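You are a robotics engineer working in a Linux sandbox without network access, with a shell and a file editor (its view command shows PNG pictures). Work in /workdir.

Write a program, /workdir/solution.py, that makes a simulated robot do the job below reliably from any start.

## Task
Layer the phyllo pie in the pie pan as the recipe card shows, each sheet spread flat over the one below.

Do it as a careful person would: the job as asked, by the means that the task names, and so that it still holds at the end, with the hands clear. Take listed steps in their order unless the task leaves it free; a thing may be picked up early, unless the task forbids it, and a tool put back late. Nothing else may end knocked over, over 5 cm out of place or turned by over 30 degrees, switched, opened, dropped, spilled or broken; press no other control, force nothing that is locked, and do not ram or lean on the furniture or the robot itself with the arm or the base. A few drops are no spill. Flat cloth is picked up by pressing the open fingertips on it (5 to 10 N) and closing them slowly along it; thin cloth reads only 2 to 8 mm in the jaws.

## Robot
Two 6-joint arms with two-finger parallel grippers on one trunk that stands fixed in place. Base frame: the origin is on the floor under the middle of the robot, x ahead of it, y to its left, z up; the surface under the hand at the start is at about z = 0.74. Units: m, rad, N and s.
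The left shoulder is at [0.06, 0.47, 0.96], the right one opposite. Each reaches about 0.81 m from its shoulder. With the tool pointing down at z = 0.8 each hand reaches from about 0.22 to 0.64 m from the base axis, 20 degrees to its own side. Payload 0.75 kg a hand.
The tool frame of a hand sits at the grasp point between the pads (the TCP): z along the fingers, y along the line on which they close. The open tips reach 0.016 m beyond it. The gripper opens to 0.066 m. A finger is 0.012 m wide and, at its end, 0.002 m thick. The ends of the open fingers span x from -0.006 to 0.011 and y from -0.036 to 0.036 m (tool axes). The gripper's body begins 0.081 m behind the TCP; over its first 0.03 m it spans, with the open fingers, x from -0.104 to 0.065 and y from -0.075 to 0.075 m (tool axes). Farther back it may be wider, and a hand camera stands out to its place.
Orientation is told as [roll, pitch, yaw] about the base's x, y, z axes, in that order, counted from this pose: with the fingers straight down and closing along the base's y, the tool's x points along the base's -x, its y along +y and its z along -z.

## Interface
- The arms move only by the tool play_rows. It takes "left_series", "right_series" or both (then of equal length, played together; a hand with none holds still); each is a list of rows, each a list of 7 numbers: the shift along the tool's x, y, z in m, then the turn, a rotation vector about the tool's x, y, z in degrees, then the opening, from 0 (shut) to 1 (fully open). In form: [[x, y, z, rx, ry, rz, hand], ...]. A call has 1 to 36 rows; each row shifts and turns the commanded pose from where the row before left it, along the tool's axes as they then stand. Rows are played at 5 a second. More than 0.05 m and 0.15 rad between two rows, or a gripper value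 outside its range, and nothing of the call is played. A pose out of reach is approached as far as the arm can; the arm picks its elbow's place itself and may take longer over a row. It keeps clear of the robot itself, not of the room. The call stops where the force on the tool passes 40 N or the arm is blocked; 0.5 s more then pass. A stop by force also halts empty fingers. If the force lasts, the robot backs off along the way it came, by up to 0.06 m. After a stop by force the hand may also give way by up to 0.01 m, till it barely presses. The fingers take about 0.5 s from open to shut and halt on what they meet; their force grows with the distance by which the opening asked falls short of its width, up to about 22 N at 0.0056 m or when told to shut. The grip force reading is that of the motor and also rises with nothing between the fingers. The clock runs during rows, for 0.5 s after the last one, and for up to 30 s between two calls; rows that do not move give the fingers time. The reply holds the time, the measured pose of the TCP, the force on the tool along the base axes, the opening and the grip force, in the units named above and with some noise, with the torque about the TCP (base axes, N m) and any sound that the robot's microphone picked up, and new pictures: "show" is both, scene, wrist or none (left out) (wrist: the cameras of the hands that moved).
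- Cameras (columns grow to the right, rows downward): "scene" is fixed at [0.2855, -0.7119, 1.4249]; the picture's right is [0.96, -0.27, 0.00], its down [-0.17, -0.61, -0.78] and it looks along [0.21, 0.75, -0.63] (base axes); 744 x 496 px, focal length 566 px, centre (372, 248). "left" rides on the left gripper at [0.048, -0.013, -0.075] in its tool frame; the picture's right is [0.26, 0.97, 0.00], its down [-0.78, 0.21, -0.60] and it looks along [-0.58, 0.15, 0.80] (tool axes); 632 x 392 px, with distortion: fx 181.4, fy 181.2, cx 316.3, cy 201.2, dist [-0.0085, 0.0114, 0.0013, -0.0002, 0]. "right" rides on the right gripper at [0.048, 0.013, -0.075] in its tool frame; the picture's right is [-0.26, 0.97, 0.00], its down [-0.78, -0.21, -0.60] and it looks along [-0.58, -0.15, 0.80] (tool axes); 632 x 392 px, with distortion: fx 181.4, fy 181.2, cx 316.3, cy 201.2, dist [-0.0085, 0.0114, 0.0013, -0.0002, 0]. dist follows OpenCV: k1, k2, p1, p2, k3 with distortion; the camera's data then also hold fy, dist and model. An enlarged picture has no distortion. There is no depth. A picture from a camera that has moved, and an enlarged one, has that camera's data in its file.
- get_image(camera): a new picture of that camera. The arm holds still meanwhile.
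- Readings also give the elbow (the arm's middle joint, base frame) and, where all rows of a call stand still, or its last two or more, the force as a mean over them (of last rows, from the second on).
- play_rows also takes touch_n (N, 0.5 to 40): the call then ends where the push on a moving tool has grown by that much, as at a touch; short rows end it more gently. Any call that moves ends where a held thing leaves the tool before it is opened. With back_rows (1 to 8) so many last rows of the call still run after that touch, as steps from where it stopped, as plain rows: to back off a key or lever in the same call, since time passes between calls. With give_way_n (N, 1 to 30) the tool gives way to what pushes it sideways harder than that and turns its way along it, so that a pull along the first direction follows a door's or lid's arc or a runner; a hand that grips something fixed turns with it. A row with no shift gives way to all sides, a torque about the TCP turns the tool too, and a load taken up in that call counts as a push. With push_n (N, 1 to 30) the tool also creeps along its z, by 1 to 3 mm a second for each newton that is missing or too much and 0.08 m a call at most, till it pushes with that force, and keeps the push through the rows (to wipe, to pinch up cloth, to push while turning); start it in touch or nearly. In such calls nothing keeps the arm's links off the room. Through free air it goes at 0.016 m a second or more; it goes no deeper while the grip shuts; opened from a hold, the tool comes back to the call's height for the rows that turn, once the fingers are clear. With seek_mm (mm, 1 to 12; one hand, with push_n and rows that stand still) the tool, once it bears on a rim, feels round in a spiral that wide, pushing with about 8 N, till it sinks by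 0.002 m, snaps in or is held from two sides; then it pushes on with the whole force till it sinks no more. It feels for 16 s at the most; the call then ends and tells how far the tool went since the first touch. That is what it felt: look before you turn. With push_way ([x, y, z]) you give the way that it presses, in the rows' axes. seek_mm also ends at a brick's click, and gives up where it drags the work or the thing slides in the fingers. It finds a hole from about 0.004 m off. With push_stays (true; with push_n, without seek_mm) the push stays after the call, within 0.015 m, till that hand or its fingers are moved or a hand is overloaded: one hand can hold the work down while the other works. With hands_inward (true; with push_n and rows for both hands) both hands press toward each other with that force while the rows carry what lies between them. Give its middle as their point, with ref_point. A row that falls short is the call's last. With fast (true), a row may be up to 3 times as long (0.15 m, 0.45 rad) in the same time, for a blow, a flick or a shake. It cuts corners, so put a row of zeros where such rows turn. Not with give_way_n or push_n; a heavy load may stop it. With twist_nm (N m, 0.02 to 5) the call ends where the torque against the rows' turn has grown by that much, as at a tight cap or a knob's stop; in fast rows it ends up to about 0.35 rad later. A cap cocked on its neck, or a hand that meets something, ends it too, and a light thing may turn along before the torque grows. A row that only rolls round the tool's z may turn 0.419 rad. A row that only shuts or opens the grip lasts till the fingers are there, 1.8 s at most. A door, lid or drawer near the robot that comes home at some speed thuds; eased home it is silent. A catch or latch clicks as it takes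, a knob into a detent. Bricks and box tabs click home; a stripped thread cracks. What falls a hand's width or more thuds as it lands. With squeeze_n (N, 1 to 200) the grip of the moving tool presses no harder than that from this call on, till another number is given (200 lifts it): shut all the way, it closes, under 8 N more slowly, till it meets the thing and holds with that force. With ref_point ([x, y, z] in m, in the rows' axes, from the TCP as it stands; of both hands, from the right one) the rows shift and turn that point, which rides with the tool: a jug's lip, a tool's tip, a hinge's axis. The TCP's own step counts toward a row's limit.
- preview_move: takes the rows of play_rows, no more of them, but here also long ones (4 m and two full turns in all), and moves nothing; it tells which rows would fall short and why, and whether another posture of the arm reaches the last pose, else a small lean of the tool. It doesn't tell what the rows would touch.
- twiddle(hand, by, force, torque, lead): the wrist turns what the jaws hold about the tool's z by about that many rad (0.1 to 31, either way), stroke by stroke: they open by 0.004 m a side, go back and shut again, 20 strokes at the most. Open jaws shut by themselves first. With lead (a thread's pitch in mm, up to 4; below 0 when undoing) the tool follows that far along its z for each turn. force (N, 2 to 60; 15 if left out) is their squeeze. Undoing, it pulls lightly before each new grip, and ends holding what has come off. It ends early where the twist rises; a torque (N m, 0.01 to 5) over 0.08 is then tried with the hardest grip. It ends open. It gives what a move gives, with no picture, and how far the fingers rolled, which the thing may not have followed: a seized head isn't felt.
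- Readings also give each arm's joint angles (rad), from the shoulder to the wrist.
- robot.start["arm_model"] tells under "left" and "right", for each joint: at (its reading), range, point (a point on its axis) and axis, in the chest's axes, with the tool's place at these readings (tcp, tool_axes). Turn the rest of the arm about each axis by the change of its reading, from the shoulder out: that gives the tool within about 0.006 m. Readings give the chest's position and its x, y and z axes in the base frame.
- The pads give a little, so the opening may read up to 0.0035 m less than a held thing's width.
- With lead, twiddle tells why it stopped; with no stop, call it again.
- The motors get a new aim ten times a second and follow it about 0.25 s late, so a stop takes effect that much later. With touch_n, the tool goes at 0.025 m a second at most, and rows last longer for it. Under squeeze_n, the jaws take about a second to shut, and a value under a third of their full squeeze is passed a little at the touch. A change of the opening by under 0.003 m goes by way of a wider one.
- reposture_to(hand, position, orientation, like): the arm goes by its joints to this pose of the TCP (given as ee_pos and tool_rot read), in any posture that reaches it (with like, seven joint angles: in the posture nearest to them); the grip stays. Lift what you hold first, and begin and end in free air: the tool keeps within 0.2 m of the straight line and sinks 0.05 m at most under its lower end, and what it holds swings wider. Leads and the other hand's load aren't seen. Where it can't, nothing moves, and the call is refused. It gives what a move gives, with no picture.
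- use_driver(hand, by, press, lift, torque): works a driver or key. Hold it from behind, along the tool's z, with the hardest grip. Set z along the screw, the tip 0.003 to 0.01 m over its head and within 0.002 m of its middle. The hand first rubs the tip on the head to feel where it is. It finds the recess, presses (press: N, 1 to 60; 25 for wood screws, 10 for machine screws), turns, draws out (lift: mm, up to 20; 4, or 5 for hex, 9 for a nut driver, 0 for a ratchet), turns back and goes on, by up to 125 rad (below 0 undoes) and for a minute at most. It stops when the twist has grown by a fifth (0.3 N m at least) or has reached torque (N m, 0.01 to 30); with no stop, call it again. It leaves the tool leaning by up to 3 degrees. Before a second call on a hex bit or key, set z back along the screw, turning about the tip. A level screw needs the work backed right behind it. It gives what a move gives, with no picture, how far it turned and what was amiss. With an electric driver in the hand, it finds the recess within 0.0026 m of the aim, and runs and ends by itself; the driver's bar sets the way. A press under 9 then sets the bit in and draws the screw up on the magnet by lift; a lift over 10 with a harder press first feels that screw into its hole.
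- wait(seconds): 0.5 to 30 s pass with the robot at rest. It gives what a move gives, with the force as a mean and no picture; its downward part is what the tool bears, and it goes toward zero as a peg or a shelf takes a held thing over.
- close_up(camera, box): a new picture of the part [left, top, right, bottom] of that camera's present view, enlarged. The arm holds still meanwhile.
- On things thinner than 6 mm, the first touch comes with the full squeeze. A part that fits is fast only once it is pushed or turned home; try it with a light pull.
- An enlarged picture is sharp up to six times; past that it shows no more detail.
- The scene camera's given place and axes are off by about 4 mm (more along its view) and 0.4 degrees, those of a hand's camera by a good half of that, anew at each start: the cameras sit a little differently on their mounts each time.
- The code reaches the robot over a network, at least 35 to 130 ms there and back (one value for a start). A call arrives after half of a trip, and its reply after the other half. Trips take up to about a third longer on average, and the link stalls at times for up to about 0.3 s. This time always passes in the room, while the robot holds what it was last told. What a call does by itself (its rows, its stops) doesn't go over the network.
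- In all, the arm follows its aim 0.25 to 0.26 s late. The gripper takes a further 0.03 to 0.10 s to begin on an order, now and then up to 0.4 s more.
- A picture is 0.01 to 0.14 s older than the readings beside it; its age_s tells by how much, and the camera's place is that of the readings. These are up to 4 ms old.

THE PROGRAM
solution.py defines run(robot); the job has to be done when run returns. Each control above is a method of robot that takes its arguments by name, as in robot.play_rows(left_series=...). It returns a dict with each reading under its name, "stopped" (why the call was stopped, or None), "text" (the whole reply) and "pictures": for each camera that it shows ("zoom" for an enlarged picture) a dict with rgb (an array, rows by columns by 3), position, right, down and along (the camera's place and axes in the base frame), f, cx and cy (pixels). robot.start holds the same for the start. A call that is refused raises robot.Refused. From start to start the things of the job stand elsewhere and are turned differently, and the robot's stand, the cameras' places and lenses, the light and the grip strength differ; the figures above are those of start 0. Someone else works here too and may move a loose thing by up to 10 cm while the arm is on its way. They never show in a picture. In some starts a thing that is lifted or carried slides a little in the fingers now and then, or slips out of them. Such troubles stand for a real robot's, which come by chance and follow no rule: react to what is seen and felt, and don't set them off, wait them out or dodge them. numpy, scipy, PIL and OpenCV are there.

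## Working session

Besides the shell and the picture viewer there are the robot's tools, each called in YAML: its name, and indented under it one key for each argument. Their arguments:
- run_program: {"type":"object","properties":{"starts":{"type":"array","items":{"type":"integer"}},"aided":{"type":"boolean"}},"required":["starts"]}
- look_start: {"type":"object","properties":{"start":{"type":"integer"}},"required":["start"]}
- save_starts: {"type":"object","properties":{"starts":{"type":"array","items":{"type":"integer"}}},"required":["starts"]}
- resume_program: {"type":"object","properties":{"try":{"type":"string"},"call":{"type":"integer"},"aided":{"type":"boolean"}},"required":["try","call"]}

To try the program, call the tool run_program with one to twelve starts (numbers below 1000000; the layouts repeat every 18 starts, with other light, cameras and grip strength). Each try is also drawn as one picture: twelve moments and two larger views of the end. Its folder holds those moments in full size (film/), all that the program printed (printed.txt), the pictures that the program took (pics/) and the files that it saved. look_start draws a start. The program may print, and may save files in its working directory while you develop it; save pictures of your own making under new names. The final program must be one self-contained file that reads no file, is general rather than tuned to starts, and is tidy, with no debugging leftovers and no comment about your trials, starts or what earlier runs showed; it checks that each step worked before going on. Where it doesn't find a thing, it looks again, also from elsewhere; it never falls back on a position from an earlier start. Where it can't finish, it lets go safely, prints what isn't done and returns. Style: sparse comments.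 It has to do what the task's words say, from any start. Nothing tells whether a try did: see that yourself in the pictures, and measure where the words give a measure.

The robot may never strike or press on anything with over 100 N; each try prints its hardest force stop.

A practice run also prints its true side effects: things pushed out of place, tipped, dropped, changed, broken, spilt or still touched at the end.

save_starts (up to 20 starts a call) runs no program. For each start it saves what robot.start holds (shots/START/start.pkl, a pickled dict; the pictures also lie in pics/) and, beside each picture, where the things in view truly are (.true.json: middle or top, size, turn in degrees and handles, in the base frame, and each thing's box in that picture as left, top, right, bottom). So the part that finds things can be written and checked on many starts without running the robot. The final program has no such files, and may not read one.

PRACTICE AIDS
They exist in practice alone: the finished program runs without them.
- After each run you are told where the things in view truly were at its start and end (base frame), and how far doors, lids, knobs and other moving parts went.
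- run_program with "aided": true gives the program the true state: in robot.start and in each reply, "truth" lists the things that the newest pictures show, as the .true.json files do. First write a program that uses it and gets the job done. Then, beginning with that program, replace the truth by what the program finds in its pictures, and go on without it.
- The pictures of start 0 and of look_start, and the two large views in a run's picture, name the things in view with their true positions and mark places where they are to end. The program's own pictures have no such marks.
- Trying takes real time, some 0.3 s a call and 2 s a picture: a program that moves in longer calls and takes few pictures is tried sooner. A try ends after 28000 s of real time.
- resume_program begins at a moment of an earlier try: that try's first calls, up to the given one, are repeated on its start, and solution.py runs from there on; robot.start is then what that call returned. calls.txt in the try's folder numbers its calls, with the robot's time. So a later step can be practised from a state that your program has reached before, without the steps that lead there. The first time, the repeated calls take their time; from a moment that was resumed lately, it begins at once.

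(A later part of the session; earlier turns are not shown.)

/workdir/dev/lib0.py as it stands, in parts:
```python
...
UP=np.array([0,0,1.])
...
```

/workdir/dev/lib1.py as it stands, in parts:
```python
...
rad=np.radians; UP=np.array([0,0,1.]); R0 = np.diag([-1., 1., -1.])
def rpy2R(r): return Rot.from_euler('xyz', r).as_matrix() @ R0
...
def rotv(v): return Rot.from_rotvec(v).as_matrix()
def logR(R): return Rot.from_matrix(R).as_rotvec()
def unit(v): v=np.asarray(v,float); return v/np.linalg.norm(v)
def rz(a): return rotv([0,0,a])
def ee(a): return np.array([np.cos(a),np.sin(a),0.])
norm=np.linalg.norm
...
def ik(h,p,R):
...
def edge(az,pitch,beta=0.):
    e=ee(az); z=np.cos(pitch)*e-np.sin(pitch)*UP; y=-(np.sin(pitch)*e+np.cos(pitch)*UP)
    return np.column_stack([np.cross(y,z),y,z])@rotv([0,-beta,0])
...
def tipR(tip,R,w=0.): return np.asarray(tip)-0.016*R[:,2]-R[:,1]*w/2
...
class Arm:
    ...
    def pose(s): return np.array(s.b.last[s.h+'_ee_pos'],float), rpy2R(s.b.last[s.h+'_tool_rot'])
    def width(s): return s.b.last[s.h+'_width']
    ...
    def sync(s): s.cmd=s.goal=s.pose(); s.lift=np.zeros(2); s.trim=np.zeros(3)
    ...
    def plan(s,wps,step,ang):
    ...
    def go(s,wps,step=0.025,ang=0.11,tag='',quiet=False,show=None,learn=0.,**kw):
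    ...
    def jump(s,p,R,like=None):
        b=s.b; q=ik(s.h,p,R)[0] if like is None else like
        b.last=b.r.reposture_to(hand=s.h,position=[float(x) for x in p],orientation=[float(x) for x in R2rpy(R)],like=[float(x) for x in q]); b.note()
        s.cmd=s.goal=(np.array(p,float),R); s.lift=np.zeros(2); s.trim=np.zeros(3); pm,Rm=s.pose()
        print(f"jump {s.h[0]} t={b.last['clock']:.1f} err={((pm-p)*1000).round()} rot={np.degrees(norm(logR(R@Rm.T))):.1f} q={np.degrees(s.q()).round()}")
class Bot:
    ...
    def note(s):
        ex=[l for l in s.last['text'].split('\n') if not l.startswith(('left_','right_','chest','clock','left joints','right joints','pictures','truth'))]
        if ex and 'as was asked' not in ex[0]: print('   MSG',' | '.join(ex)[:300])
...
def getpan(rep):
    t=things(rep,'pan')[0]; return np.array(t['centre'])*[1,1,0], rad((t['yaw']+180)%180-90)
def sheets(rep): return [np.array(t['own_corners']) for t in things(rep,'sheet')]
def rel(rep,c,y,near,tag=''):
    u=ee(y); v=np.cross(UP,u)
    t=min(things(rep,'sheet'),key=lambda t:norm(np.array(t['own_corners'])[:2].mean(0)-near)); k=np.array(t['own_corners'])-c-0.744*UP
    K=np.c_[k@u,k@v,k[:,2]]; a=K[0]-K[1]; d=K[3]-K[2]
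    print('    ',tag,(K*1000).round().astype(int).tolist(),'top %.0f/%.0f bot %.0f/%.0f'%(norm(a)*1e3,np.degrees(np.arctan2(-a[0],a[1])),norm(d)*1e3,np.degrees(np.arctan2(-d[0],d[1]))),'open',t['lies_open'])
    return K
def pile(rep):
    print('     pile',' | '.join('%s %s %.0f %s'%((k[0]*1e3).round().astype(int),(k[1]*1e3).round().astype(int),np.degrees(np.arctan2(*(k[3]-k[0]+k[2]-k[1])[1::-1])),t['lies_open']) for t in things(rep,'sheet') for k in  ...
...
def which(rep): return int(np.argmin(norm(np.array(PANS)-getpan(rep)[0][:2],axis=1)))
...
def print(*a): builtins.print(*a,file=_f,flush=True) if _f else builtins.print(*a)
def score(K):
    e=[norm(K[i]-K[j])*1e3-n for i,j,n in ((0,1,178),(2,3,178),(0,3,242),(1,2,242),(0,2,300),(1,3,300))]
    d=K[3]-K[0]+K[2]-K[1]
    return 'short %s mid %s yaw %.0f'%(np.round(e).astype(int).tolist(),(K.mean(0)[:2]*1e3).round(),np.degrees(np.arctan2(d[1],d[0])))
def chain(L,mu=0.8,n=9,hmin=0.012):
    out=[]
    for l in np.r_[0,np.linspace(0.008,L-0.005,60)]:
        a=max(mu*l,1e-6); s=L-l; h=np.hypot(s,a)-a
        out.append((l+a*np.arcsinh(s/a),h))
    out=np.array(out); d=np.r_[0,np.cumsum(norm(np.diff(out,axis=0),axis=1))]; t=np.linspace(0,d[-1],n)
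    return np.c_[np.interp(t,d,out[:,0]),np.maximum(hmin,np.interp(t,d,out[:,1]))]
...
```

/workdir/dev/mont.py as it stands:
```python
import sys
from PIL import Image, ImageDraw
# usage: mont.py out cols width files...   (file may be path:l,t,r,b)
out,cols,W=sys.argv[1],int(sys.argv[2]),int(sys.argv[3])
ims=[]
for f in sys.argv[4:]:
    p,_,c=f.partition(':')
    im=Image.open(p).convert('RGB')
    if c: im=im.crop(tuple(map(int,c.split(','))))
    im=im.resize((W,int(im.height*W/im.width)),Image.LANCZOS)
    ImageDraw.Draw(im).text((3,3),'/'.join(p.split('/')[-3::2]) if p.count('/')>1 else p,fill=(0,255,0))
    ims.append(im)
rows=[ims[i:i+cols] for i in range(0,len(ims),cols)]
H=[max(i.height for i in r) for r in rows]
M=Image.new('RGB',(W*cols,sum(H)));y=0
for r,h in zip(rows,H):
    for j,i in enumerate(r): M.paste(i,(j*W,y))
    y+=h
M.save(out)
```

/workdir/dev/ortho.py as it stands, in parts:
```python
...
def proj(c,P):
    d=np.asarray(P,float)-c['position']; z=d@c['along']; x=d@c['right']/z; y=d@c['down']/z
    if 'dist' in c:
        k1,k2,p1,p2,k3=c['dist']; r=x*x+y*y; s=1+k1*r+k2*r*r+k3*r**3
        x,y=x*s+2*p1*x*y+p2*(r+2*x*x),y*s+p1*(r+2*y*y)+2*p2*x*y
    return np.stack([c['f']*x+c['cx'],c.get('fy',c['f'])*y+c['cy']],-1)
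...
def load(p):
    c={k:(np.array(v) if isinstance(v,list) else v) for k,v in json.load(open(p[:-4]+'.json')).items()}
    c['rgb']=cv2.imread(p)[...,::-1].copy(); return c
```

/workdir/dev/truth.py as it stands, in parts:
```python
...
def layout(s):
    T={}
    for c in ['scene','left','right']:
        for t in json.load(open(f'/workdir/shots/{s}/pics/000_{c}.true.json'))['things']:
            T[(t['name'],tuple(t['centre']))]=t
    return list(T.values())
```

```bash
cd /workdir; for s in 2 5 17 0; do echo == $s; cut -c1-150 runs/011_start$s/log.txt | grep -v -E "jump|pile|resync stopped|laid"; done; python dev/mont.py pics/a.png 3 500 $(for s in 2 5 17 0; do ls runs/011_start$s/pics/*right.png | tail -n 3; done)
```

```text
== 2
PINCH 0.0001
PINCH 0.0017
     hang ph70 [[33, 55, 175], [48, -116, 170], [160, -124, 72], [108, 38, 38]] top 172/5 bot 174/18 open 0.35
       short [-16, -1, -6, -46, -23, -33] mid [ 19. -17.] yaw -3
     hang ph45 [[91, 88, 174], [82, -80, 176], [238, -83, 132], [154, 50, 53]] top 168/-3 bot 176/32 open 0.39
       short [-15, -1, -9, -46, -24, -33] mid [ 18. -12.] yaw -3
     END [[-103, 87, 2], [-102, -88, 1], [119, -106, 5], [136, 71, 0]] top 175/0 bot 178/-5 open 0.98
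       short [-3, 0, -2, -20, -6, -14] mid [12. -9.] yaw -4
PINCH 0.0
PINCH 0.0014
     hang ph45 [[81, 95, 129], [49, -51, 182], [82, -153, 164], [127, -46, 28]] top 159/-12 bot 179/-23 open 0.34
       short [-26, -7, -77, -138, -61, -137] mid [ 44. -36.] yaw -53
     hang ph70 [[41, 48, 120], [71, -91, 167], [97, -189, 162], [109, -82, 22]] top 150/12 bot 177/-6 open 0.26
       short [-24, -2, -87, -187, -94, -154] mid [ 32. -33.] yaw -67
     END [[-101, 87, 0], [-106, -89, 0], [123, -103, 2], [134, 75, 0]] top 176/-2 bot 178/-4 open 1.0
       short [-2, 0, -7, -13, -6, -9] mid [12. -8.] yaw -3
PINCH 0.0002
PINCH 0.0013
     hang ph70 [[53, 53, 250], [25, -14, 255], [60, -149, 124], [127, 6, 78]] top 73/-23 bot 175/-23 open 0.28
       short [-110, -4, -27, -11, -40, -66] mid [ 4. -5.] yaw -26
     hang ph45 [[73, 81, 249], [35, 4, 245], [126, -130, 149], [178, 33, 108]] top 86/-26 bot 176/-18 open 0.37
       short [-109, -4, -25, -15, -41, -69] mid [ 6. -1.] yaw -25
     END [[-94, 82, 0], [-97, -94, 1], [134, -102, 2], [138, 76, 0]] top 176/-1 bot 178/-1 open 0.99
       short [-2, 0, -10, -11, -7, -10] mid [20. -9.] yaw -2
== 5
PINCH 0.0
PINCH 0.0037
     hang ph70 [[26, 52, 176], [21, -108, 184], [159, -128, 77], [118, 40, 44]] top 160/-2 bot 176/14 open 0.43
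       short [-128, -38, -170, -166, -176, -208] mid [-33. -24.] yaw -30
     hang ph45 [[69, 79, 176], [39, -69, 206], [204, -108, 115], [181, 61, 71]] top 154/-11 bot 176/8 open 0.53
       short [-15, -38, -75, -42, -42, -102] mid [ 19. -31.] yaw -2
     END [[-118, 82, 0], [-97, -80, 22], [130, -47, 57], [113, 107, 10]] top 165/7 bot 162/6 open 0.88
       short [-13, -16, -9, -10, -15, -19] mid [ 7. 15.] yaw 7
PINCH 0.0012
     hang ph45 [[127, -84, 108], [102, -9, 222], [22, 146, 118], [56, 38, 7]] top 139/-162 bot 159/-163 open 0.25
       short [-63, -61, -95, -100, -84, -236] mid [-12.  16.] yaw 86
     hang ph70 [[71, -118, 107], [73, -38, 209], [95, 121, 133], [55, 20, 31]] top 130/179 bot 149/158 open 0.26
       short [-76, -65, -82, -75, -64, -211] mid [-11.  25.] yaw 79
     END [[-88, 46, 0], [-141, -55, 8], [-139, -124, 29], [-14, -47, 0]] top 114/-28 bot 150/-58 open 0.43
       short [-64, -28, -123, -170, -120, -172] mid [-95. -45.] yaw -65
PINCH 0.0016
     hang ph70 [[39, -151, 131], [76, -47, 214], [30, 94, 82], [37, -50, 0]] top 138/160 bot 166/-177 open 0.24
       short [-65, -31, -122, -170, -121, -172] mid [-79. -36.] yaw -74
     hang ph45 [[219, -49, 136], [106, -19, 225], [-14, 34, 60], [118, 23, 0]] top 147/-105 bot 145/-95 open 0.26
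       short [-64, -33, -118, -168, -120, -169] mid [-85. -38.] yaw -71
     END [[-67, 54, 0], [-134, -39, 9], [-136, -113, 14], [-5, -52, 1]] top 115/-36 bot 145/-65 open 0.43
       short [-63, -33, -119, -168, -119, -170] mid [-85. -38.] yaw -72
== 17
PINCH 0.002
     hang ph70 [[40, 78, 208], [48, -66, 187], [191, -80, 90], [150, 87, 63]] top 146/3 bot 175/14 open 0.45
       short [-49, -1, -7, -18, -25, -25] mid [ 7. -5.] yaw 3
     hang ph45 [[54, 52, 161], [49, -65, 182], [202, -1, 125], [128, 56, 48]] top 119/-2 bot 121/53 open 0.32
       short [-43, -1, -10, -15, -25, -25] mid [ 4. -0.] yaw 2
     END [[-117, 75, 2], [-102, -81, 2], [127, -86, 5], [124, 92, 0]] top 157/5 bot 179/1 open 0.97
       short [-21, 1, -1, -13, -8, -15] mid [8. 0.] yaw 1
PINCH 0.0018
     hang ph45 [[39, 57, 175], [42, -37, 171], [137, -106, 77], [121, 60, 52]] top 94/2 bot 169/5 open 0.37
       short [-38, -77, -49, -25, -38, -94] mid [  7. -10.] yaw -2
     hang ph70 [[23, 52, 210], [34, -44, 191], [108, -86, 62], [87, 45, 77]] top 98/7 bot 134/9 open 0.3
       short [-38, -32, -48, -36, -31, -79] mid [  9. -14.] yaw -2
     END [[-129, 86, 23], [-129, -74, 10], [110, -86, 0], [110, 92, 0]] top 160/-0 bot 178/-0 open 0.99
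       short [-18, 0, -2, -3, -5, -9] mid [-10.   5.] yaw -1
PINCH 0.0016
     hang ph70 [[45, 82, 213], [48, -58, 248], [223, -77, 110], [196, 97, 94]] top 145/2 bot 177/9 open 0.61
       short [-72, 0, -29, -23, -39, -49] mid [11. 10.] yaw 2
     hang ph45 [[48, 77, 194], [41, -52, 201], [225, -86, 120], [194, 87, 95]] top 130/-3 bot 177/10 open 0.65
       short [-61, 0, -32, -9, -38, -36] mid [ 7. 10.] yaw 4
     END [[-139, 92, 20], [-123, -71, 28], [78, -99, 1], [66, 51, 1]] top 164/6 bot 151/4 open 0.91
       short [-14, -27, -32, -37, -10, -73] mid [-30.  -7.] yaw -10
== 0
PINCH 0.0
PINCH 0.0039
     hang ph70 [[59, 36, 160], [38, -135, 155], [124, -153, 65], [124, 22, 49]] top 172/-7 bot 176/-0 open 0.32
       short [-21, -51, -102, -51, -45, -144] mid [ 23. -51.] yaw -18
     hang ph45 [[115, 75, 189], [36, -66, 191], [207, -120, 121], [201, 53, 97]] top 162/-29 bot 174/2 open 0.6
       short [-28, -4, -59, -48, -43, -62] mid [ 37. -28.] yaw -6
     END [[-49, 95, 0], [-101, -71, 26], [125, -96, 26], [138, 73, 0]] top 176/-17 bot 171/-4 open 0.88
       short [-2, -7, -53, -14, -40, -19] mid [28.  0.] yaw -7
PINCH 0.0002
PINCH 0.0017
     hang ph45 [[49, 91, 125], [78, -20, 194], [233, -31, 197], [143, -31, 58]] top 134/15 bot 166/90 open 0.3
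       short [-61, -22, -42, -88, -66, -96] mid [20. 15.] yaw -18
     hang ph70 [[48, 96, 193], [31, -62, 184], [163, -107, 127], [84, -6, 51]] top 159/-6 bot 149/38 open 0.33
       short [-38, -28, -47, -116, -39, -169] mid [ 25. -57.] yaw 1
     END [[-76, 125, 45], [-80, -25, 14], [78, -99, 20], [90, 29, 24]] top 153/-2 bot 129/-5 open 0.82
       short [-25, -49, -50, -66, -26, -121] mid [3. 8.] yaw -28
```

```bash
cd /workdir; ls runs | tail -5; ls -la pics/a.png
```

```text
010_start8
011_start0
011_start17
011_start2
011_start5
-rw-r--r-- 1 agent agent 2318573 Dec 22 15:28 pics/a.png
```

View /workdir/pics/a.png

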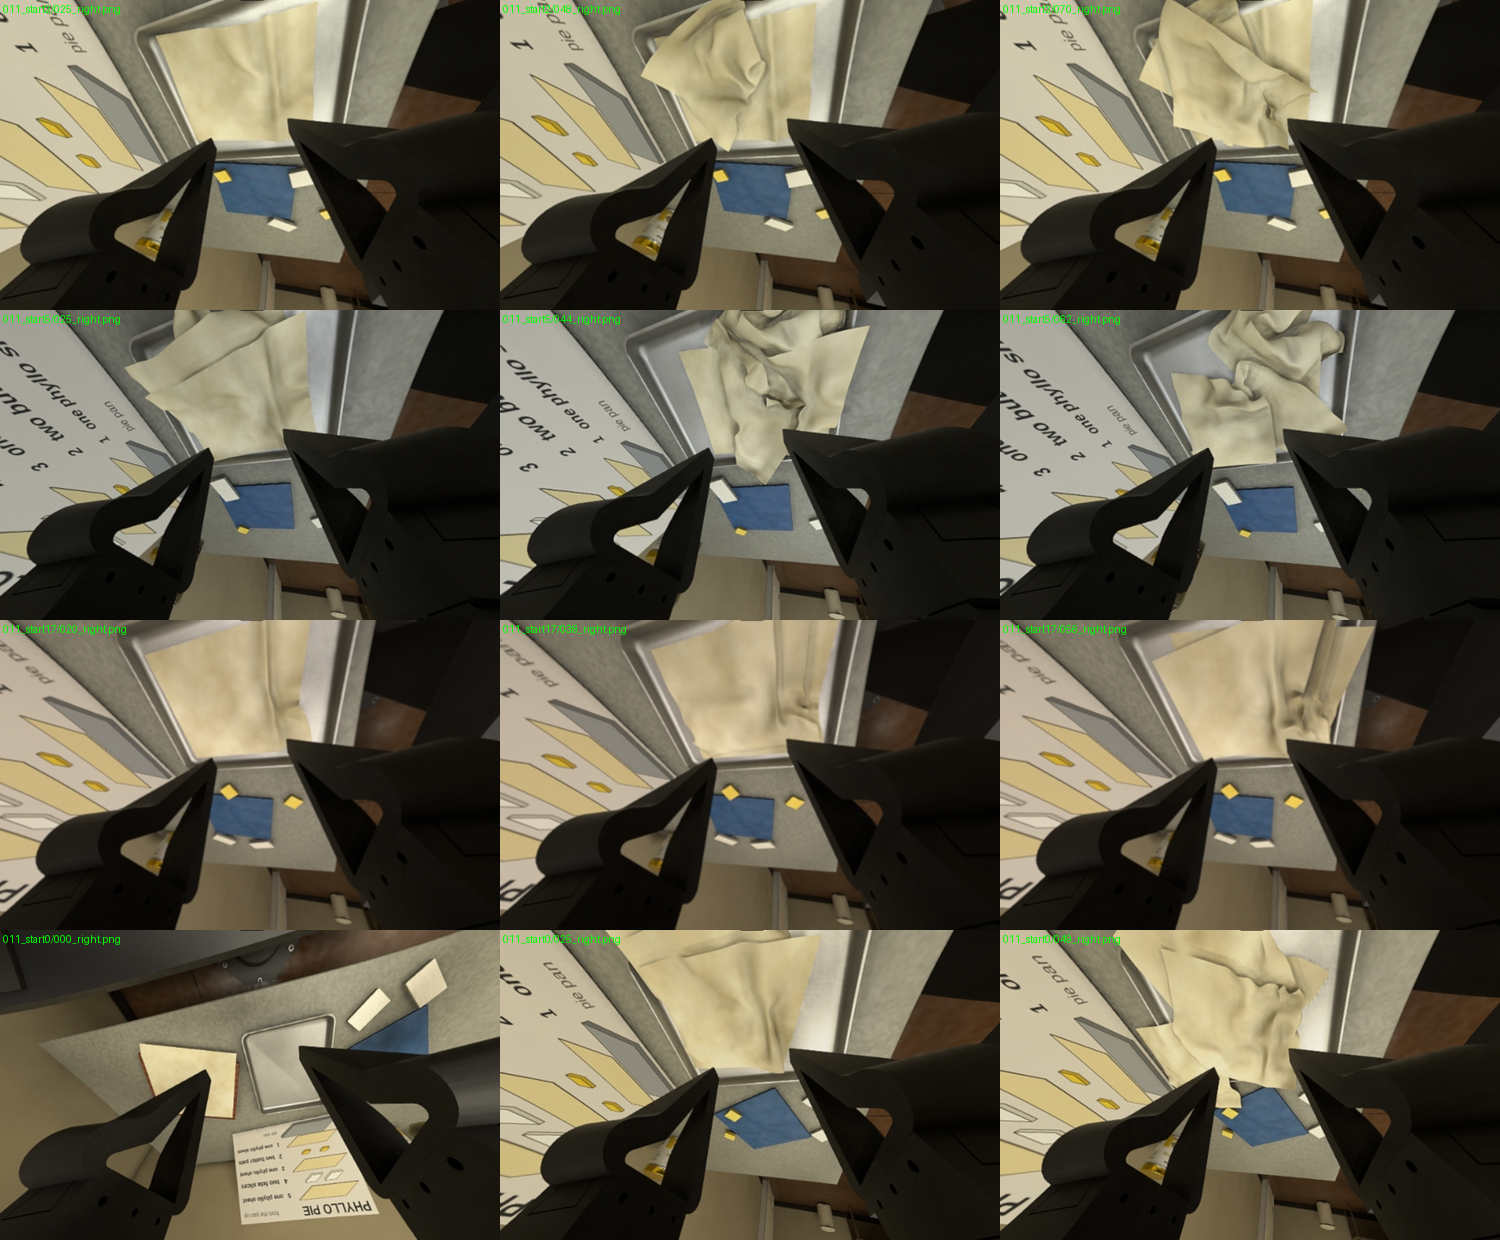

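```bash
cd /workdir; cat > dev/e10.py <<'E'
def run(robot):
    b=Bot(robot); A=b.L; cam=robot.start['pictures']['scene']; C=np.array(cam['position']); print(C,cam['along'])
    b.R.jump([0.3,-0.5,1.05],rpy2R([0,0,0]))
    p=np.array([0.42,0.12,0.95]); d=unit(p-C); z=unit(-UP-d*(-UP@d)); out=[]
    for i,(x,o) in enumerate([(-d,0.6),(-d,0.0),(np.cross(d,z),0.6)]):
        for s in (1,-1):
            R=np.column_stack([s*x,np.cross(z,s*x),z])
            try: A.jump(p,R); break
            except robot.Refused as e: print(e)
        A.go([(None,None,o,4)])
        m=p-0.06*z-C; zz=m@cam['along']; u=cam['f']*(m@cam['right'])/zz+cam['cx']; v=cam['f']*(m@cam['down'])/zz+cam['cy']; r=cam['f']*0.115/zz
        rep=robot.close_up(camera='scene',box=[int(u-1.5*r),int(v-r),int(u+1.5*r),int(v+r)])
        out.append((A.pose(),A.width(),rep['pictures']['zoom']))
    pickle.dump(out,open('g.pkl','wb'))
E
cat dev/lib1.py dev/e10.py > solution.py
```

```text
(no output)
```

run_program:
  starts: [8]

```text
start 8: the program ran to its end; ended at 8 s after 13 calls; force stops 0; side effects: none; picture: runs/012_start8/film.png
truly, at the start (base frame, m): half phyllo sheet middle [0.522, -0.358, 0.77], its own corners [[0.407, -0.262, 0.763], [0.397, -0.44, 0.763], [0.639, -0.454, 0.77], [0.649, -0.276, 0.77]], 100% lying open; half phyllo sheet middle [0.524, -0.323, 0.77], its own corners [[0.41, -0.228, 0.762], [0.399, -0.405, 0.763], [0.641, -0.419, 0.771], [0.651, -0.241, 0.77]], 100% lying open; half phyllo sheet middle [0.526, -0.288, 0.77], its own corners [[0.411, -0.193, 0.762], [0.401, -0.37, 0.764], [0.643, -0.384, 0.771], [0.653, -0.206, 0.77]], 100% lying open; butter pat middle [0.358, 0.191, 0.75], turned -44.0 degrees; butter pat middle [0.405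, 0.131, 0.753], turned -3.0 degrees; feta slice middle [0.404, 0.354, 0.75], turned 81.0 degrees; feta slice middle [0.526, 0.308, 0.753], turned -128.0 degrees; pie pan middle [0.506, -0.039, 0.752], turned -92.0 degrees; dough board middle [0.544, -0.324, 0.755], turned -93.0 degrees; filling board middle [0.469, 0.234, 0.744], turned -81.0 degrees
truly, at the end (base frame, m): half phyllo sheet middle [0.522, -0.358, 0.77], its own corners [[0.407, -0.262, 0.763], [0.397, -0.44, 0.763], [0.639, -0.454, 0.77], [0.649, -0.276, 0.77]], 100% lying open; half phyllo sheet middle [0.524, -0.323, 0.77], its own corners [[0.41, -0.228, 0.762], [0.399, -0.405, 0.763], [0.641, -0.419, 0.771], [0.651, -0.241, 0.77]], 100% lying open; half phyllo sheet middle [0.526, -0.288, 0.77], its own corners [[0.411, -0.193, 0.762], [0.401, -0.37, 0.764], [0.643, -0.384, 0.771], [0.653, -0.206, 0.77]], 100% lying open; butter pat middle [0.358, 0.191, 0.75], turned -44.0 degrees; butter pat middle [0.405, 0.131, 0.753], turned -3.0 degrees; feta slice middle [0.404, 0.354, 0.75], turned 81.0 degrees; feta slice middle [0.526, 0.308, 0.753], turned -128.0 degrees; pie pan middle [0.506, -0.039, 0.752], turned -92.0 degrees; filling board middle [0.469, 0.234, 0.744], turned -81.0 degrees; dough board middle [0.544, -0.324, 0.755], turned -93.0 degrees
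```

```bash
cd /workdir; D=$(ls -d runs/*_start8 | tail -1); cat $D/log.txt | cut -c1-150; cat > dev/t6.py <<E
import sys; sys.path.insert(0,'dev')
from lib1 import *; from ortho import proj
ims=[]
for i,((p,R),w,c) in enumerate(pickle.load(open('$D/g.pkl','rb'))):
    a=np.arange(-0.12,0.12,0.0004); z=np.arange(-0.17,0.03,0.0004); Z,Aa=np.meshgrid(z,a,indexing='ij')
    P=p+Z[...,None]*R[:,2]+Aa[...,None]*R[:,1 if i<2 else 0]
    c={k:v for k,v in c.items() if k!='dist'}; uv=proj({k:(np.array(v) if k in('position','right','down','along') else v) for k,v in c.items()},P).astype(np.float32)
    im=cv2.remap(c['rgb'],uv[...,0],uv[...,1],cv2.INTER_LINEAR); im=(255*(im/255.)**0.6).astype(np.uint8)
    for t in range(-120,121,20): cv2.line(im,(int((t+120)*2.5),0),(int((t+120)*2.5),500),(255,0,0) if t==0 else (0,160,0),1)
    for t in range(-160,30,20): cv2.line(im,(0,int((t+170)*2.5)),(600,int((t+170)*2.5)),(255,0,0) if t==0 else (0,160,0),1)
    ims.append(im)
cv2.imwrite('pics/a.png',np.hstack(ims)[...,::-1])
E
python dev/t6.py
```

```text
[0.1001 1.004  1.5287] [ 0.2836 -0.7753 -0.5644]
jump r t=1.8 err=[ 2.  1. -4.] rot=0.7 q=[ -7. -21.   0. 114.   0.  88.  -7.]
it found no way there; nothing moved
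it found no way there; nothing moved
 l t=3.6 p=[0.342 0.088 1.043] err=[ 0.  0. -0.] rot=0.2 F=[-1.7, 2.5, -1.1] w=0.0402 q=[-0. 98. 53.]
it found no way there; nothing moved
it found no way there; nothing moved
 l t=6.0 p=[0.341 0.088 1.043] err=[-1.  0. -1.] rot=0.3 F=[-1.3, 0.4, 0.2] w=0.0 q=[ 0. 98. 53.]
it found no way there; nothing moved
it found no way there; nothing moved
 l t=8.0 p=[0.341 0.088 1.043] err=[-1.  0. -1.] rot=0.2 F=[0.0, 0.1, 0.1] w=0.0398 q=[ 0. 98. 53.]
```

View /workdir/pics/a.png

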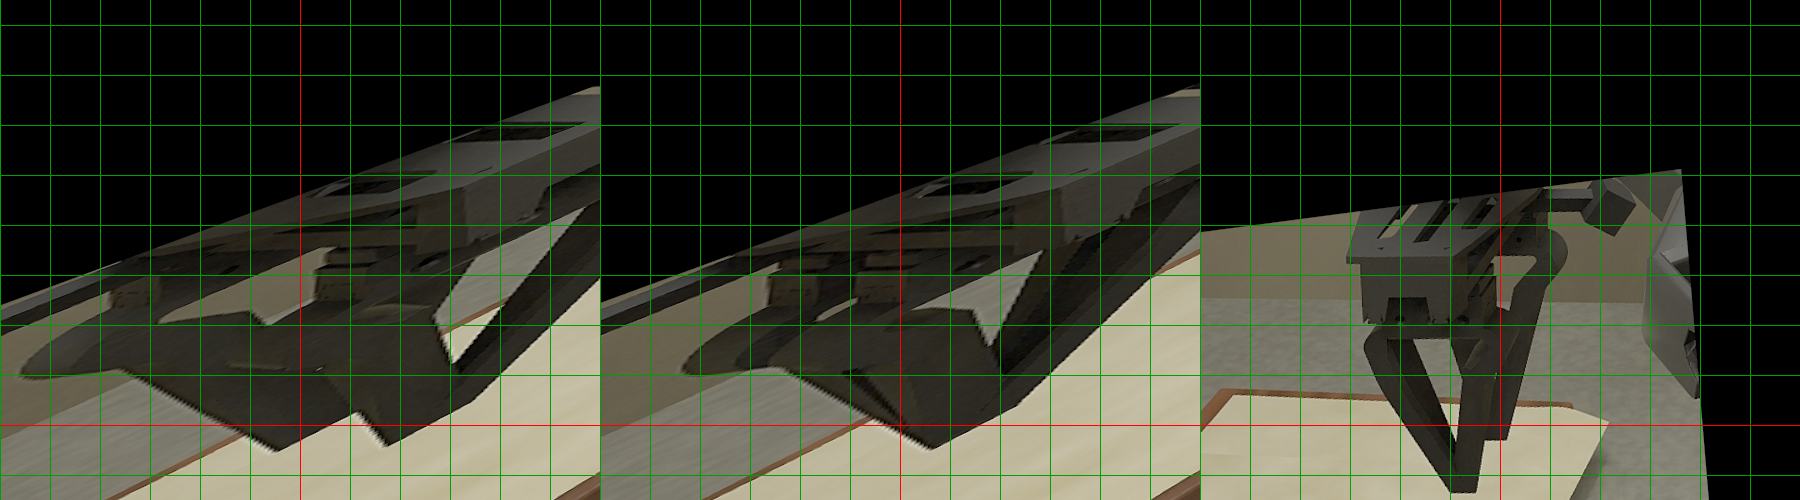

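```bash
cd /workdir; sed -i 's/p=np.array(\[0.42,0.12,0.95\]); d=unit(p-C); z=unit(-UP-d\*(-UP@d))/p=np.array([0.5,0.2,0.98]); d=unit(p-C); z=unit(np.cross(UP,d))/' dev/e10.py; cat dev/lib1.py dev/e10.py > solution.py
```

```text
(no output)
```

run_program:
  starts: [8]

```text
start 8: the program ran to its end; ended at 13 s after 10 calls; force stops 0; side effects: none; picture: runs/013_start8/film.png
truly, at the start (base frame, m): half phyllo sheet middle [0.522, -0.358, 0.77], its own corners [[0.407, -0.262, 0.763], [0.397, -0.44, 0.763], [0.639, -0.454, 0.77], [0.649, -0.276, 0.77]], 100% lying open; half phyllo sheet middle [0.524, -0.323, 0.77], its own corners [[0.41, -0.228, 0.762], [0.399, -0.405, 0.763], [0.641, -0.419, 0.771], [0.651, -0.241, 0.77]], 100% lying open; half phyllo sheet middle [0.526, -0.288, 0.77], its own corners [[0.411, -0.193, 0.762], [0.401, -0.37, 0.764], [0.643, -0.384, 0.771], [0.653, -0.206, 0.77]], 100% lying open; butter pat middle [0.358, 0.191, 0.75], turned -44.0 degrees; butter pat middle [0.405, 0.131, 0.753], turned -3.0 degrees; feta slice middle [0.404, 0.354, 0.75], turned 81.0 degrees; feta slice middle [0.526, 0.308, 0.753], turned -128.0 degrees; pie pan middle [0.506, -0.039, 0.752], turned -92.0 degrees; dough board middle [0.544, -0.324, 0.755], turned -93.0 degrees; filling board middle [0.469, 0.234, 0.744], turned -81.0 degrees
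truly, at the end (base frame, m): half phyllo sheet middle [0.522, -0.358, 0.77], its own corners [[0.407, -0.262, 0.763], [0.397, -0.44, 0.763], [0.639, -0.454, 0.77], [0.649, -0.276, 0.77]], 100% lying open; half phyllo sheet middle [0.524, -0.323, 0.77], its own corners [[0.41, -0.228, 0.762], [0.399, -0.405, 0.763], [0.641, -0.419, 0.771], [0.651, -0.241, 0.77]], 100% lying open; half phyllo sheet middle [0.526, -0.288, 0.77], its own corners [[0.411, -0.193, 0.762], [0.401, -0.37, 0.764], [0.643, -0.384, 0.771], [0.653, -0.206, 0.77]], 100% lying open; butter pat middle [0.358, 0.191, 0.75], turned -44.0 degrees; butter pat middle [0.405, 0.131, 0.753], turned -3.0 degrees; feta slice middle [0.404, 0.354, 0.75], turned 81.0 degrees; feta slice middle [0.526, 0.308, 0.753], turned -128.0 degrees; pie pan middle [0.506, -0.039, 0.752], turned -92.0 degrees; filling board middle [0.469, 0.234, 0.744], turned -81.0 degrees; dough board middle [0.544, -0.324, 0.755], turned -93.0 degrees; recipe card middle [0.816, -0.031, 0.873], turned -90.0 degrees
```

```bash
cd /workdir; cat runs/013_start8/log.txt | cut -c1-150; sed -i 's/012_start8/013_start8/' dev/t6.py; python dev/t6.py
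```

```text
[0.1001 1.004  1.5287] [ 0.2836 -0.7753 -0.5644]
jump r t=1.8 err=[ 2.  1. -4.] rot=0.7 q=[ -7. -21.   0. 114.   0.  88.  -7.]
jump l t=4.5 err=[ 0.  2. -3.] rot=0.9 q=[ 54.  34.   0.  97. -95.  83.  10.]
 l t=5.9 p=[0.5   0.202 0.976] err=[ 0.  2. -4.] rot=0.7 F=[0.6, -0.8, 1.3] w=0.0392 q=[-96.  83.  10.]
jump l t=6.9 err=[ 0.  2. -5.] rot=0.7 q=[ 54.  34.   0.  97. -96.  83.  10.]
 l t=9.1 p=[0.5   0.202 0.975] err=[ 0.  2. -5.] rot=0.8 F=[0.6, -0.3, 1.1] w=0.0 q=[-96.  83.  10.]
jump l t=11.4 err=[ 0.  2. -6.] rot=0.4 q=[ 54.  34.   0.  97. -96.  83. -80.]
 l t=13.1 p=[0.5   0.202 0.974] err=[ 0.  2. -5.] rot=0.7 F=[-0.5, 1.5, 1.9] w=0.0396 q=[-96.  83. -80.]
```

View /workdir/pics/a.png

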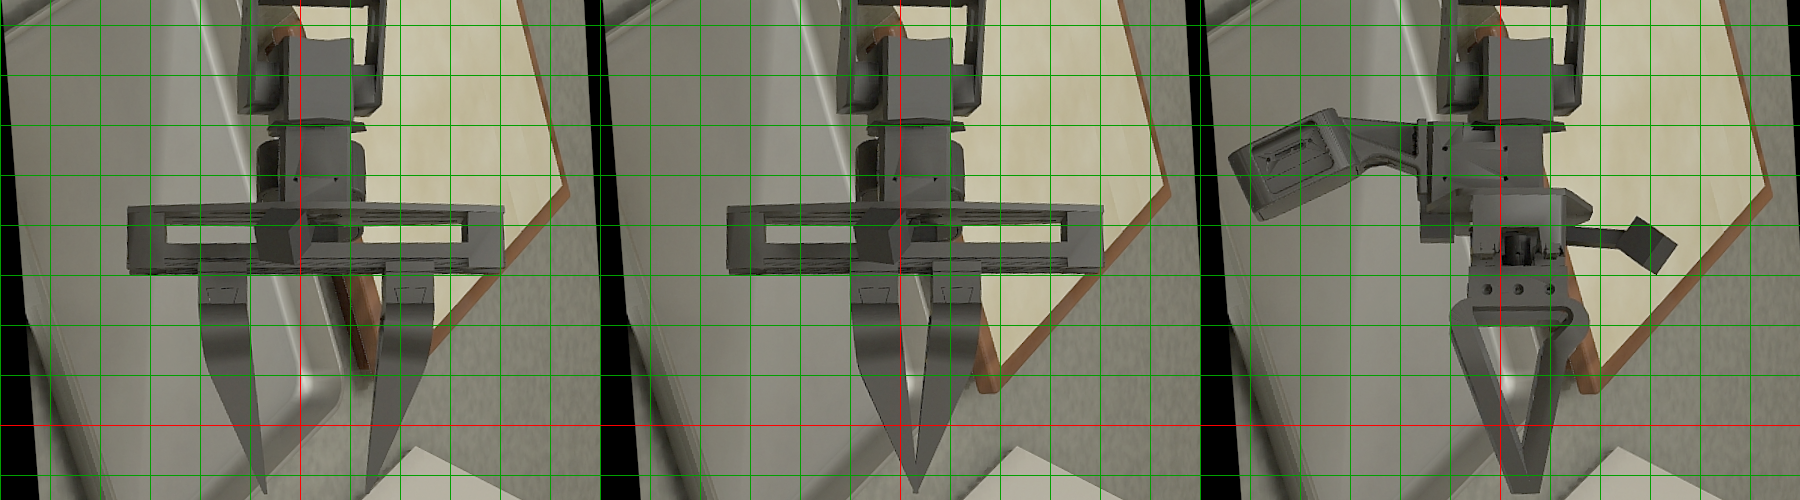

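```bash
cd /workdir; cat >> dev/lib1.py <<'E'
def gbox(x,y,z,s=0.012):
    return np.array(np.meshgrid(*[np.linspace(a,b,max(2,int(abs(b-a)/s)+2)) for a,b in (x,y,z)])).reshape(3,-1).T
HAND=np.vstack([gbox((-.02,.02),(-.075,.075),(-.1,-.071)),gbox((.03,.064),(-.024,.024),(-.094,-.071)),gbox((-.116,-.03),(-.025,.025),(-.138,-.093)),gbox((-.03,.03),(-.03,.03),(-.22,-.1))])
def body(p,R,w):
    F=[[sx*min(.006+.33*t,.027),sy*(w/2+k*min(.002+.42*t,.026)),.016-t] for t in np.linspace(0,.085,18) for sx in(-1,0,1) for sy in(-1,1) for k in(0,1)]
    return p+np.vstack([HAND,F])@R.T
def gap(P,c,yaw,hx,hy,top):
    Q=(P-c)@rz(yaw); d=np.c_[abs(Q[:,0])-hx,abs(Q[:,1])-hy,P[:,2]-top]
    return (norm(d.clip(0),axis=1)+d.max(1).clip(None,0)).min()
def platform(P): return gap(P,np.array([-0.328,0,0]),0,0.5,2,0.83)
FLIP=np.diag([-1.,-1,1])
E
cat > dev/t7.py <<'E'
import sys; sys.path.insert(0,'dev')
from lib1 import *; from truth import layout
import itertools
for s in range(18):
    T=layout(s); rep={'truth':T}; pc,py=getpan(rep); S=sorted(sheets(rep),key=lambda k:-k[0][1])
    d=S[0][3]-S[0][0]; y=np.arctan2(d[1],d[0]); u=ee(y); v=np.cross(UP,u); A1=S[0][0]*[1,1,0]
    bc=A1+(0.025+0.115)*u+(0.011-0.135)*v
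    o=f"{s:2d} y{np.degrees(y):+3.0f} "
    for sh in (0.03,0,-0.035,-0.07):
        K=A1+sh*v; best=(-1,)
        for al,ph,fl in itertools.product((-75,-60,-45,-30,-15),(30,35,40,45,50,55,60,65),(0,1)):
            R=edge(y+rad(al),rad(ph))@(FLIP if fl else np.eye(3)); e=ee(y+rad(al)); w=0.05; m=[]
            for t in (-0.03,0.):
                tip=K+0.013*u-0.015*v+t*e+0.751*UP; p=tip-0.016*R[:,2]+R[:,1]*w/2*(1 if fl else -1); P=body(p,R,w)
                m+=[0.603-ik('left',p,R)[1],gap(P,pc,py,0.145,0.1125,0.764),platform(P)-0.002,gap(P,bc,y,0.115,0.135,0.77)+0.004,P[:,2].min()-0.74+0.004]
            sc=min(min(m),0.009)+1e-6*ph
            if sc>best[0]: best=(sc,al,ph,fl,'RPLBT'[int(np.argmin(m))%5])
        o+="| %+4.0f a%d p%d f%d %s "%(best[0]*1e3,*best[1:])
    print(o)
E
python dev/t7.py
```

```text
 0 y-19 |  -11 a-15 p60 f0 P |   -1 a-15 p50 f0 P |   +9 a-15 p30 f0 L |   +8 a-30 p30 f0 R 
 1 y-12 |   +8 a-15 p60 f0 P |   +9 a-60 p60 f0 B |   +9 a-60 p60 f0 B |   +9 a-60 p60 f0 B 
 2 y-21 |   -8 a-15 p35 f0 P |   -5 a-45 p35 f0 P |  -17 a-45 p30 f0 R |  -42 a-45 p30 f0 R 
 3 y+17 |  -10 a-75 p30 f0 R |  -40 a-75 p30 f0 R |  -75 a-75 p30 f0 R | -110 a-75 p30 f0 R 
 4 y +7 |   +9 a-75 p60 f0 B |   +9 a-60 p60 f0 B |   +9 a-60 p55 f0 B |   +9 a-60 p45 f0 R 
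 5 y +3 |   +9 a-75 p50 f0 L |   +6 a-75 p45 f0 L |   +3 a-75 p30 f0 L |  -22 a-75 p30 f0 R 
 6 y-23 |   -1 a-15 p65 f0 P |   +9 a-15 p55 f0 P |   +9 a-60 p50 f0 B |   +9 a-45 p45 f0 B 
 7 y+17 |   +9 a-75 p50 f0 B |   +9 a-60 p35 f0 B |   +4 a-75 p30 f0 R |  -30 a-75 p30 f0 R 
 8 y -3 |   -9 a-30 p35 f0 P |   -8 a-60 p35 f0 R |  -28 a-60 p30 f0 R |  -58 a-60 p30 f0 R 
 9 y-12 |   +2 a-15 p40 f0 P |   +9 a-45 p60 f0 B |   +9 a-60 p60 f0 B |   +9 a-60 p50 f0 B 
10 y-19 |   +8 a-15 p60 f0 P |   +9 a-60 p60 f0 B |   +9 a-60 p55 f0 B |   +9 a-45 p50 f0 R 
11 y+15 |   +9 a-60 p35 f0 T |   -0 a-75 p30 f0 P |  -25 a-75 p30 f0 R |  -59 a-75 p30 f0 R 
12 y-14 |   -6 a-15 p65 f0 P |   +9 a-15 p60 f0 B |   +9 a-60 p60 f0 B |   +9 a-60 p60 f0 B 
13 y+16 |   +9 a-75 p60 f0 B |   +9 a-60 p60 f0 B |   +9 a-60 p60 f0 B |   +9 a-60 p55 f0 B 
14 y -6 |   +9 a-45 p60 f0 B |   +9 a-60 p60 f0 B |   +9 a-60 p55 f0 B |   +9 a-60 p50 f0 R 
15 y+13 |   +9 a-75 p60 f0 B |   +7 a-75 p45 f0 B |   +7 a-75 p35 f0 B |   +6 a-75 p30 f0 R 
16 y +0 |   +9 a-75 p60 f0 B |   +9 a-60 p60 f0 B |   +9 a-60 p55 f0 B |   +9 a-60 p45 f0 B 
17 y -6 |   -5 a-60 p40 f0 P |  -13 a-75 p30 f0 P |  -37 a-60 p30 f0 R |  -69 a-60 p30 f0 R 
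```

```bash
cd /workdir; cat >> dev/lib1.py <<'E'
import itertools
def tool(az,pitch,beta=0.,dip=0.):
    return edge(az,rad(pitch),rad(beta))@rotv([-rad(dip),0,0])
def both(b,wl,wr,step=0.025,ang=0.11,show=None,tag=''):
    arms=(b.L,b.R); W=[[],[]]; cur=[a.goal for a in arms]
    for pair in zip(wl,wr):
        n=1
        for i,w in enumerate(pair):
            p=cur[i][0] if w[0] is None else w[0]; R=cur[i][1] if w[1] is None else w[1]
            n=max(n,int(np.ceil(max(norm(p-cur[i][0])/step,norm(logR(cur[i][1].T@R))/ang))),w[3] if len(w)>3 else 1); cur[i]=(p,R)
        for i,w in enumerate(pair): W[i].append((w[0],w[1],w[2] if len(w)>2 else None,n))
    P=[a.plan(w,9,9) for a,w in zip(arms,W)]; G=[]
    for rows,states in P:
        g=[]
        for r,s in zip(rows,states):
            if g and s[0][0] is g[-1][0]: g[-1][1].append(r)
            else: g.append((s[0][0],[r]))
        G.append([x[1] for x in g])
    assert len(G[0])==len(G[1])
    out=[[],[]]
    for pair in zip(*G):
        m=max(map(len,pair))
        for o,g in zip(out,pair): o+=g+[[0.]*6+[g[-1][6]]]*(m-len(g))
    for i in range(0,len(out[0]),36):
        b.last=b.r.play_rows(left_series=out[0][i:i+36],right_series=out[1][i:i+36],**({'show':show} if show and i+36>=len(out[0]) else {})); b.note()
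        if b.last['stopped']: break
    o=tag+' t=%.1f'%b.last['clock']
    for a,(rows,states) in zip(arms,P):
        a.goal,a.cmd,a.lift,a.open=states[-1]; e=a.pose()[0]-a.goal[0]
        o+=f" | {a.h[0]} err={(e*1e3).round()} w={a.width()} q={np.degrees(a.q()[4:]).round()}"
        if b.last['stopped'] or norm(e)>0.035: a.sync(); o+=' RESYNC'
    print(o)
def easy(h,p,R,q4=125):
    q,r=ik(h,p,R); return min((0.597-r)/0.01,(np.degrees(q[5])-14)/10,(q4-abs(np.degrees(q[4])))/10,(160-abs(np.degrees(q[6])))/10,(118-np.degrees(q[5]))/10)
def fit(h,cands,poses,obst,tag=''):
    best=None
    for cost,R,name in sorted(cands,key=lambda c:c[0]):
        m=9
        for p,w in poses(R):
            m=min(m,easy(h,p,R))
            if best and m<=best[0]: break
            m=min(m,obst(body(p,R,w))/0.005)
        if best is None or m>best[0]: best=(m,R,name)
        if m>=0: break
    print('   fit',tag,best[2],round(best[0],2)); return best[1]
E
cat > dev/e11.py <<'E'
from scipy.spatial import cKDTree
def run(robot):
    b=Bot(robot); A=b.R; B=b.L; n=which(robot.start); pc,py=getpan(robot.start); pu=ee(py); pv=np.cross(UP,pu)
    b.L.jump([0.36,0.2,1.0],tool(rad(-60),45))
    b.last={**b.last,**robot.get_image(camera='scene')}
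    K0=sorted(sheets(robot.start),key=lambda k:-k[0][1])
    room=lambda P:min(platform(P)-0.016,gap(P,pc,py,0.145,0.1125,0.764)-0.005,P[:,2].min()-0.743)
    for i in range(2):
        k=min(sheets(b.last),key=lambda k:norm(k[0]-K0[i][0])); d=k[3]-k[0]; y=np.arctan2(d[1],d[0]); K=k[0]*[1,1,0]; u=ee(y); v=np.cross(UP,u); W=0.066
        def P(a,c,z,R,w=W): return tipR(K+a*u+c*v+z*UP,R,w)
        R1=fit('right',[(abs(ph-45)+0.4*abs(al+15),tool(y+rad(al),ph),(al,ph)) for al in (0,-15,-30,-45,-60) for ph in (45,50,55,60,65)],lambda R:[(P(-0.012,-0.012,0.752,R),W),(P(0.012,-0.017,0.752,R),W)],room,'scoop')
        R3=fit('right',[(abs(ph-50)+abs(al-0),tool(y+rad(al),ph),(al,ph)) for al in (15,0,-15,-30) for ph in range(45,91,5)],lambda R:[(P(0.018,-0.055,0.779,R),W),(P(0.02,-0.055,0.785,R,0),0)],room,'hold')
        A.jump(P(-0.015,-0.012,0.86,R1),R1)
        A.go([(P(-0.012,-0.012,0.78,R1),R1,1),(P(-0.012,-0.012,0.752,R1),R1)],step=0.02,learn=0.7)
        A.go([(P(0.012,-0.017,0.752,R1),R1),(P(0.018,-0.02,0.778,R1),R1)],step=0.008); pile(b.last)
        A.go([(P(0.018,-0.055,0.779,R3),R3)],step=0.008); pile(b.last)
        A.go([(P(0.02,-0.055,0.785,R3,0),R3,0,5),(None,None,0,2)]); pile(b.last)
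        A.go([(P(0.03,-0.055,0.815,R3,0),R3)],step=0.012,show='wrist'); pile(b.last)
        k=max(sheets(b.last),key=lambda k:k[0][2]); held=A.pose()[0]+0.016*A.pose()[1][:,2]
        ev=unit((k[0]-k[1])*[1,1,0]); eu=np.cross(ev,UP); us=unit(held-k[0]-ev*((held-k[0])@ev)); print('   A rel',((k[0]-held)@np.c_[eu,ev,UP]*1e3).round())
        G=k[0]+0.022*unit(eu-0.6*UP)-0.018*ev; tree=cKDTree(body(*A.pose(),0)); y2=np.arctan2(eu[1],eu[0])
        R2=fit('left',[(abs(be+55)+0.5*abs(dp-10)+0.5*abs(ps-35),tool(y2,ps,be,dp),(ps,be,dp)) for ps in (20,35) for be in (-45,-55,-65,-75,-85) for dp in (-10,0,10,20,30)],lambda R:[(G-0.016*R[:,2],W),(G-0.05*R[:,2],W)],lambda P:min(room(P),tree.query(P[P@ev>G@ev+0.03])[0].min()-0.025),'take')
        B.go([(G-0.08*R2[:,2]+0.03*UP,R2,1),(G-0.056*R2[:,2],R2)],step=0.03,learn=0.7,show='both')
        B.go([(G-0.016*R2[:,2],R2),(None,None,0,5),(None,None,0,2)],step=0.01,show='both'); pile(b.last)
        K=k[0]*[1,1,0]-0.01*eu; u,v,y=eu,ev,y2
        R4=fit('right',[(abs(ph-50)+abs(al-15),tool(y+rad(al),ph),(al,ph)) for al in (15,0,-15,-30) for ph in range(45,91,5)],lambda R:[(P(0.028,-0.152,0.779,R),W),(P(0.028,-0.152,0.79,R,0),0)],room,'B')
        c0=(held-K)@v
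        A.go([(P(0.03,c0,0.80,R3),R3,1,5),(P(0.028,c0-0.02,0.782,R3),R3),(P(0.028,-0.152,0.779,R4),R4)],step=0.012,show='wrist'); pile(b.last)
        A.go([(P(0.028,-0.152,0.79,R4,0),R4,0,5),(None,None,0,2)],show='both'); pile(b.last)
        tl=B.goal[0]+0.016*B.goal[1][:,2]; tr=A.goal[0]+0.016*A.goal[1][:,2]; half=norm(tl-tr)/2-0.004; mid=(tl+tr)/2*[1,1,0]; print('   half',half)
        be=np.degrees(np.arcsin(np.clip(R2[:,2]@v,-1,1))); al=np.degrees(np.arctan2(R4[:,2]@v,R4[:,2]@u))
        def hold(c,yaw,z,ps,dpl=10):
            vv=np.cross(UP,ee(yaw)); l=c+half*vv+z*UP; r=c-half*vv+z*UP
            Rl=fit('left',[(abs(be2-be)+abs(dp-dpl)*.5+abs(p2-ps)*.5,tool(yaw,p2,be2,dp),(p2,round(be2),dp)) for p2 in (ps,ps-15,ps-30) for be2 in (be,be+10,be-10,be+20) for dp in (-10,0,10,20,30)],lambda R:[(l-0.016*R[:,2],0.02)],room,'L')
            Rr=fit('right',[(abs(a2-al)+abs(p2-min(ps+10,60))*.7,tool(yaw+rad(a2),p2),(round(a2),p2)) for a2 in (al,al+10,al+20,al+30,al+40,al-10,al-20) for p2 in range(20,91,5)],lambda R:[(r-0.016*R[:,2],0.02)],room,'R')
            return (l-0.016*Rl[:,2],Rl),(r-0.016*Rr[:,2],Rr)
        def path(ws,**kw): both(b,[w[0] for w in ws],[w[1] for w in ws],**kw)
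        path([hold(mid+0.01*u,y,0.84,45),hold(mid+0.05*u,y,0.93,60),hold(mid+0.10*u,y,1.01,70)],step=0.02,tag='lift'); pile(b.last)
        L=0.216; far=pc+0.121*pu
        path([hold(far-0.005*pu,py,0.744+L+0.045,70)],step=0.025,tag='carry',show='scene'); rel(b.last,pc,py,A.pose()[0],'hang')
        path([hold(far-0.005*pu,py,0.744+L+0.01,70)]+[hold(far-X*pu,py,0.744+h+0.004,70-40*(X/L)**2,10+15*(X/L)**2) for X,h in chain(L,0.5,7,0.02)[1:]],step=0.02,tag='lay',show='scene'); K=rel(b.last,pc,py,A.pose()[0],'laid')
        out=lambda a:[(a.goal[0]-0.008*a.goal[1][:,1]*0,None,0.3,3),(a.goal[0]-0.04*a.goal[1][:,2],None),(a.goal[0]-0.06*a.goal[1][:,2]+0.12*UP,None)]
        both(b,out(B),out(A),step=0.015,show='both',tag='out'); K=rel(b.last,pc,py,pc-0.12*pu+(0.744+0.002*i)*UP,'END'); print('      ',score(K))
        b.L.jump([0.36,0.2,1.0],tool(rad(-60),45))
E
python - <<'E'
import sys; sys.path.insert(0,'/workdir/dev')
from lib1 import *
print(tool(0,30,0,10)[:,2], tool(0,35,-60,0)[:,2])
E
cat dev/lib1.py dev/e11.py > solution.py
```

```text
[ 0.766   0.     -0.6428] [ 0.4096 -0.866  -0.2868]
```

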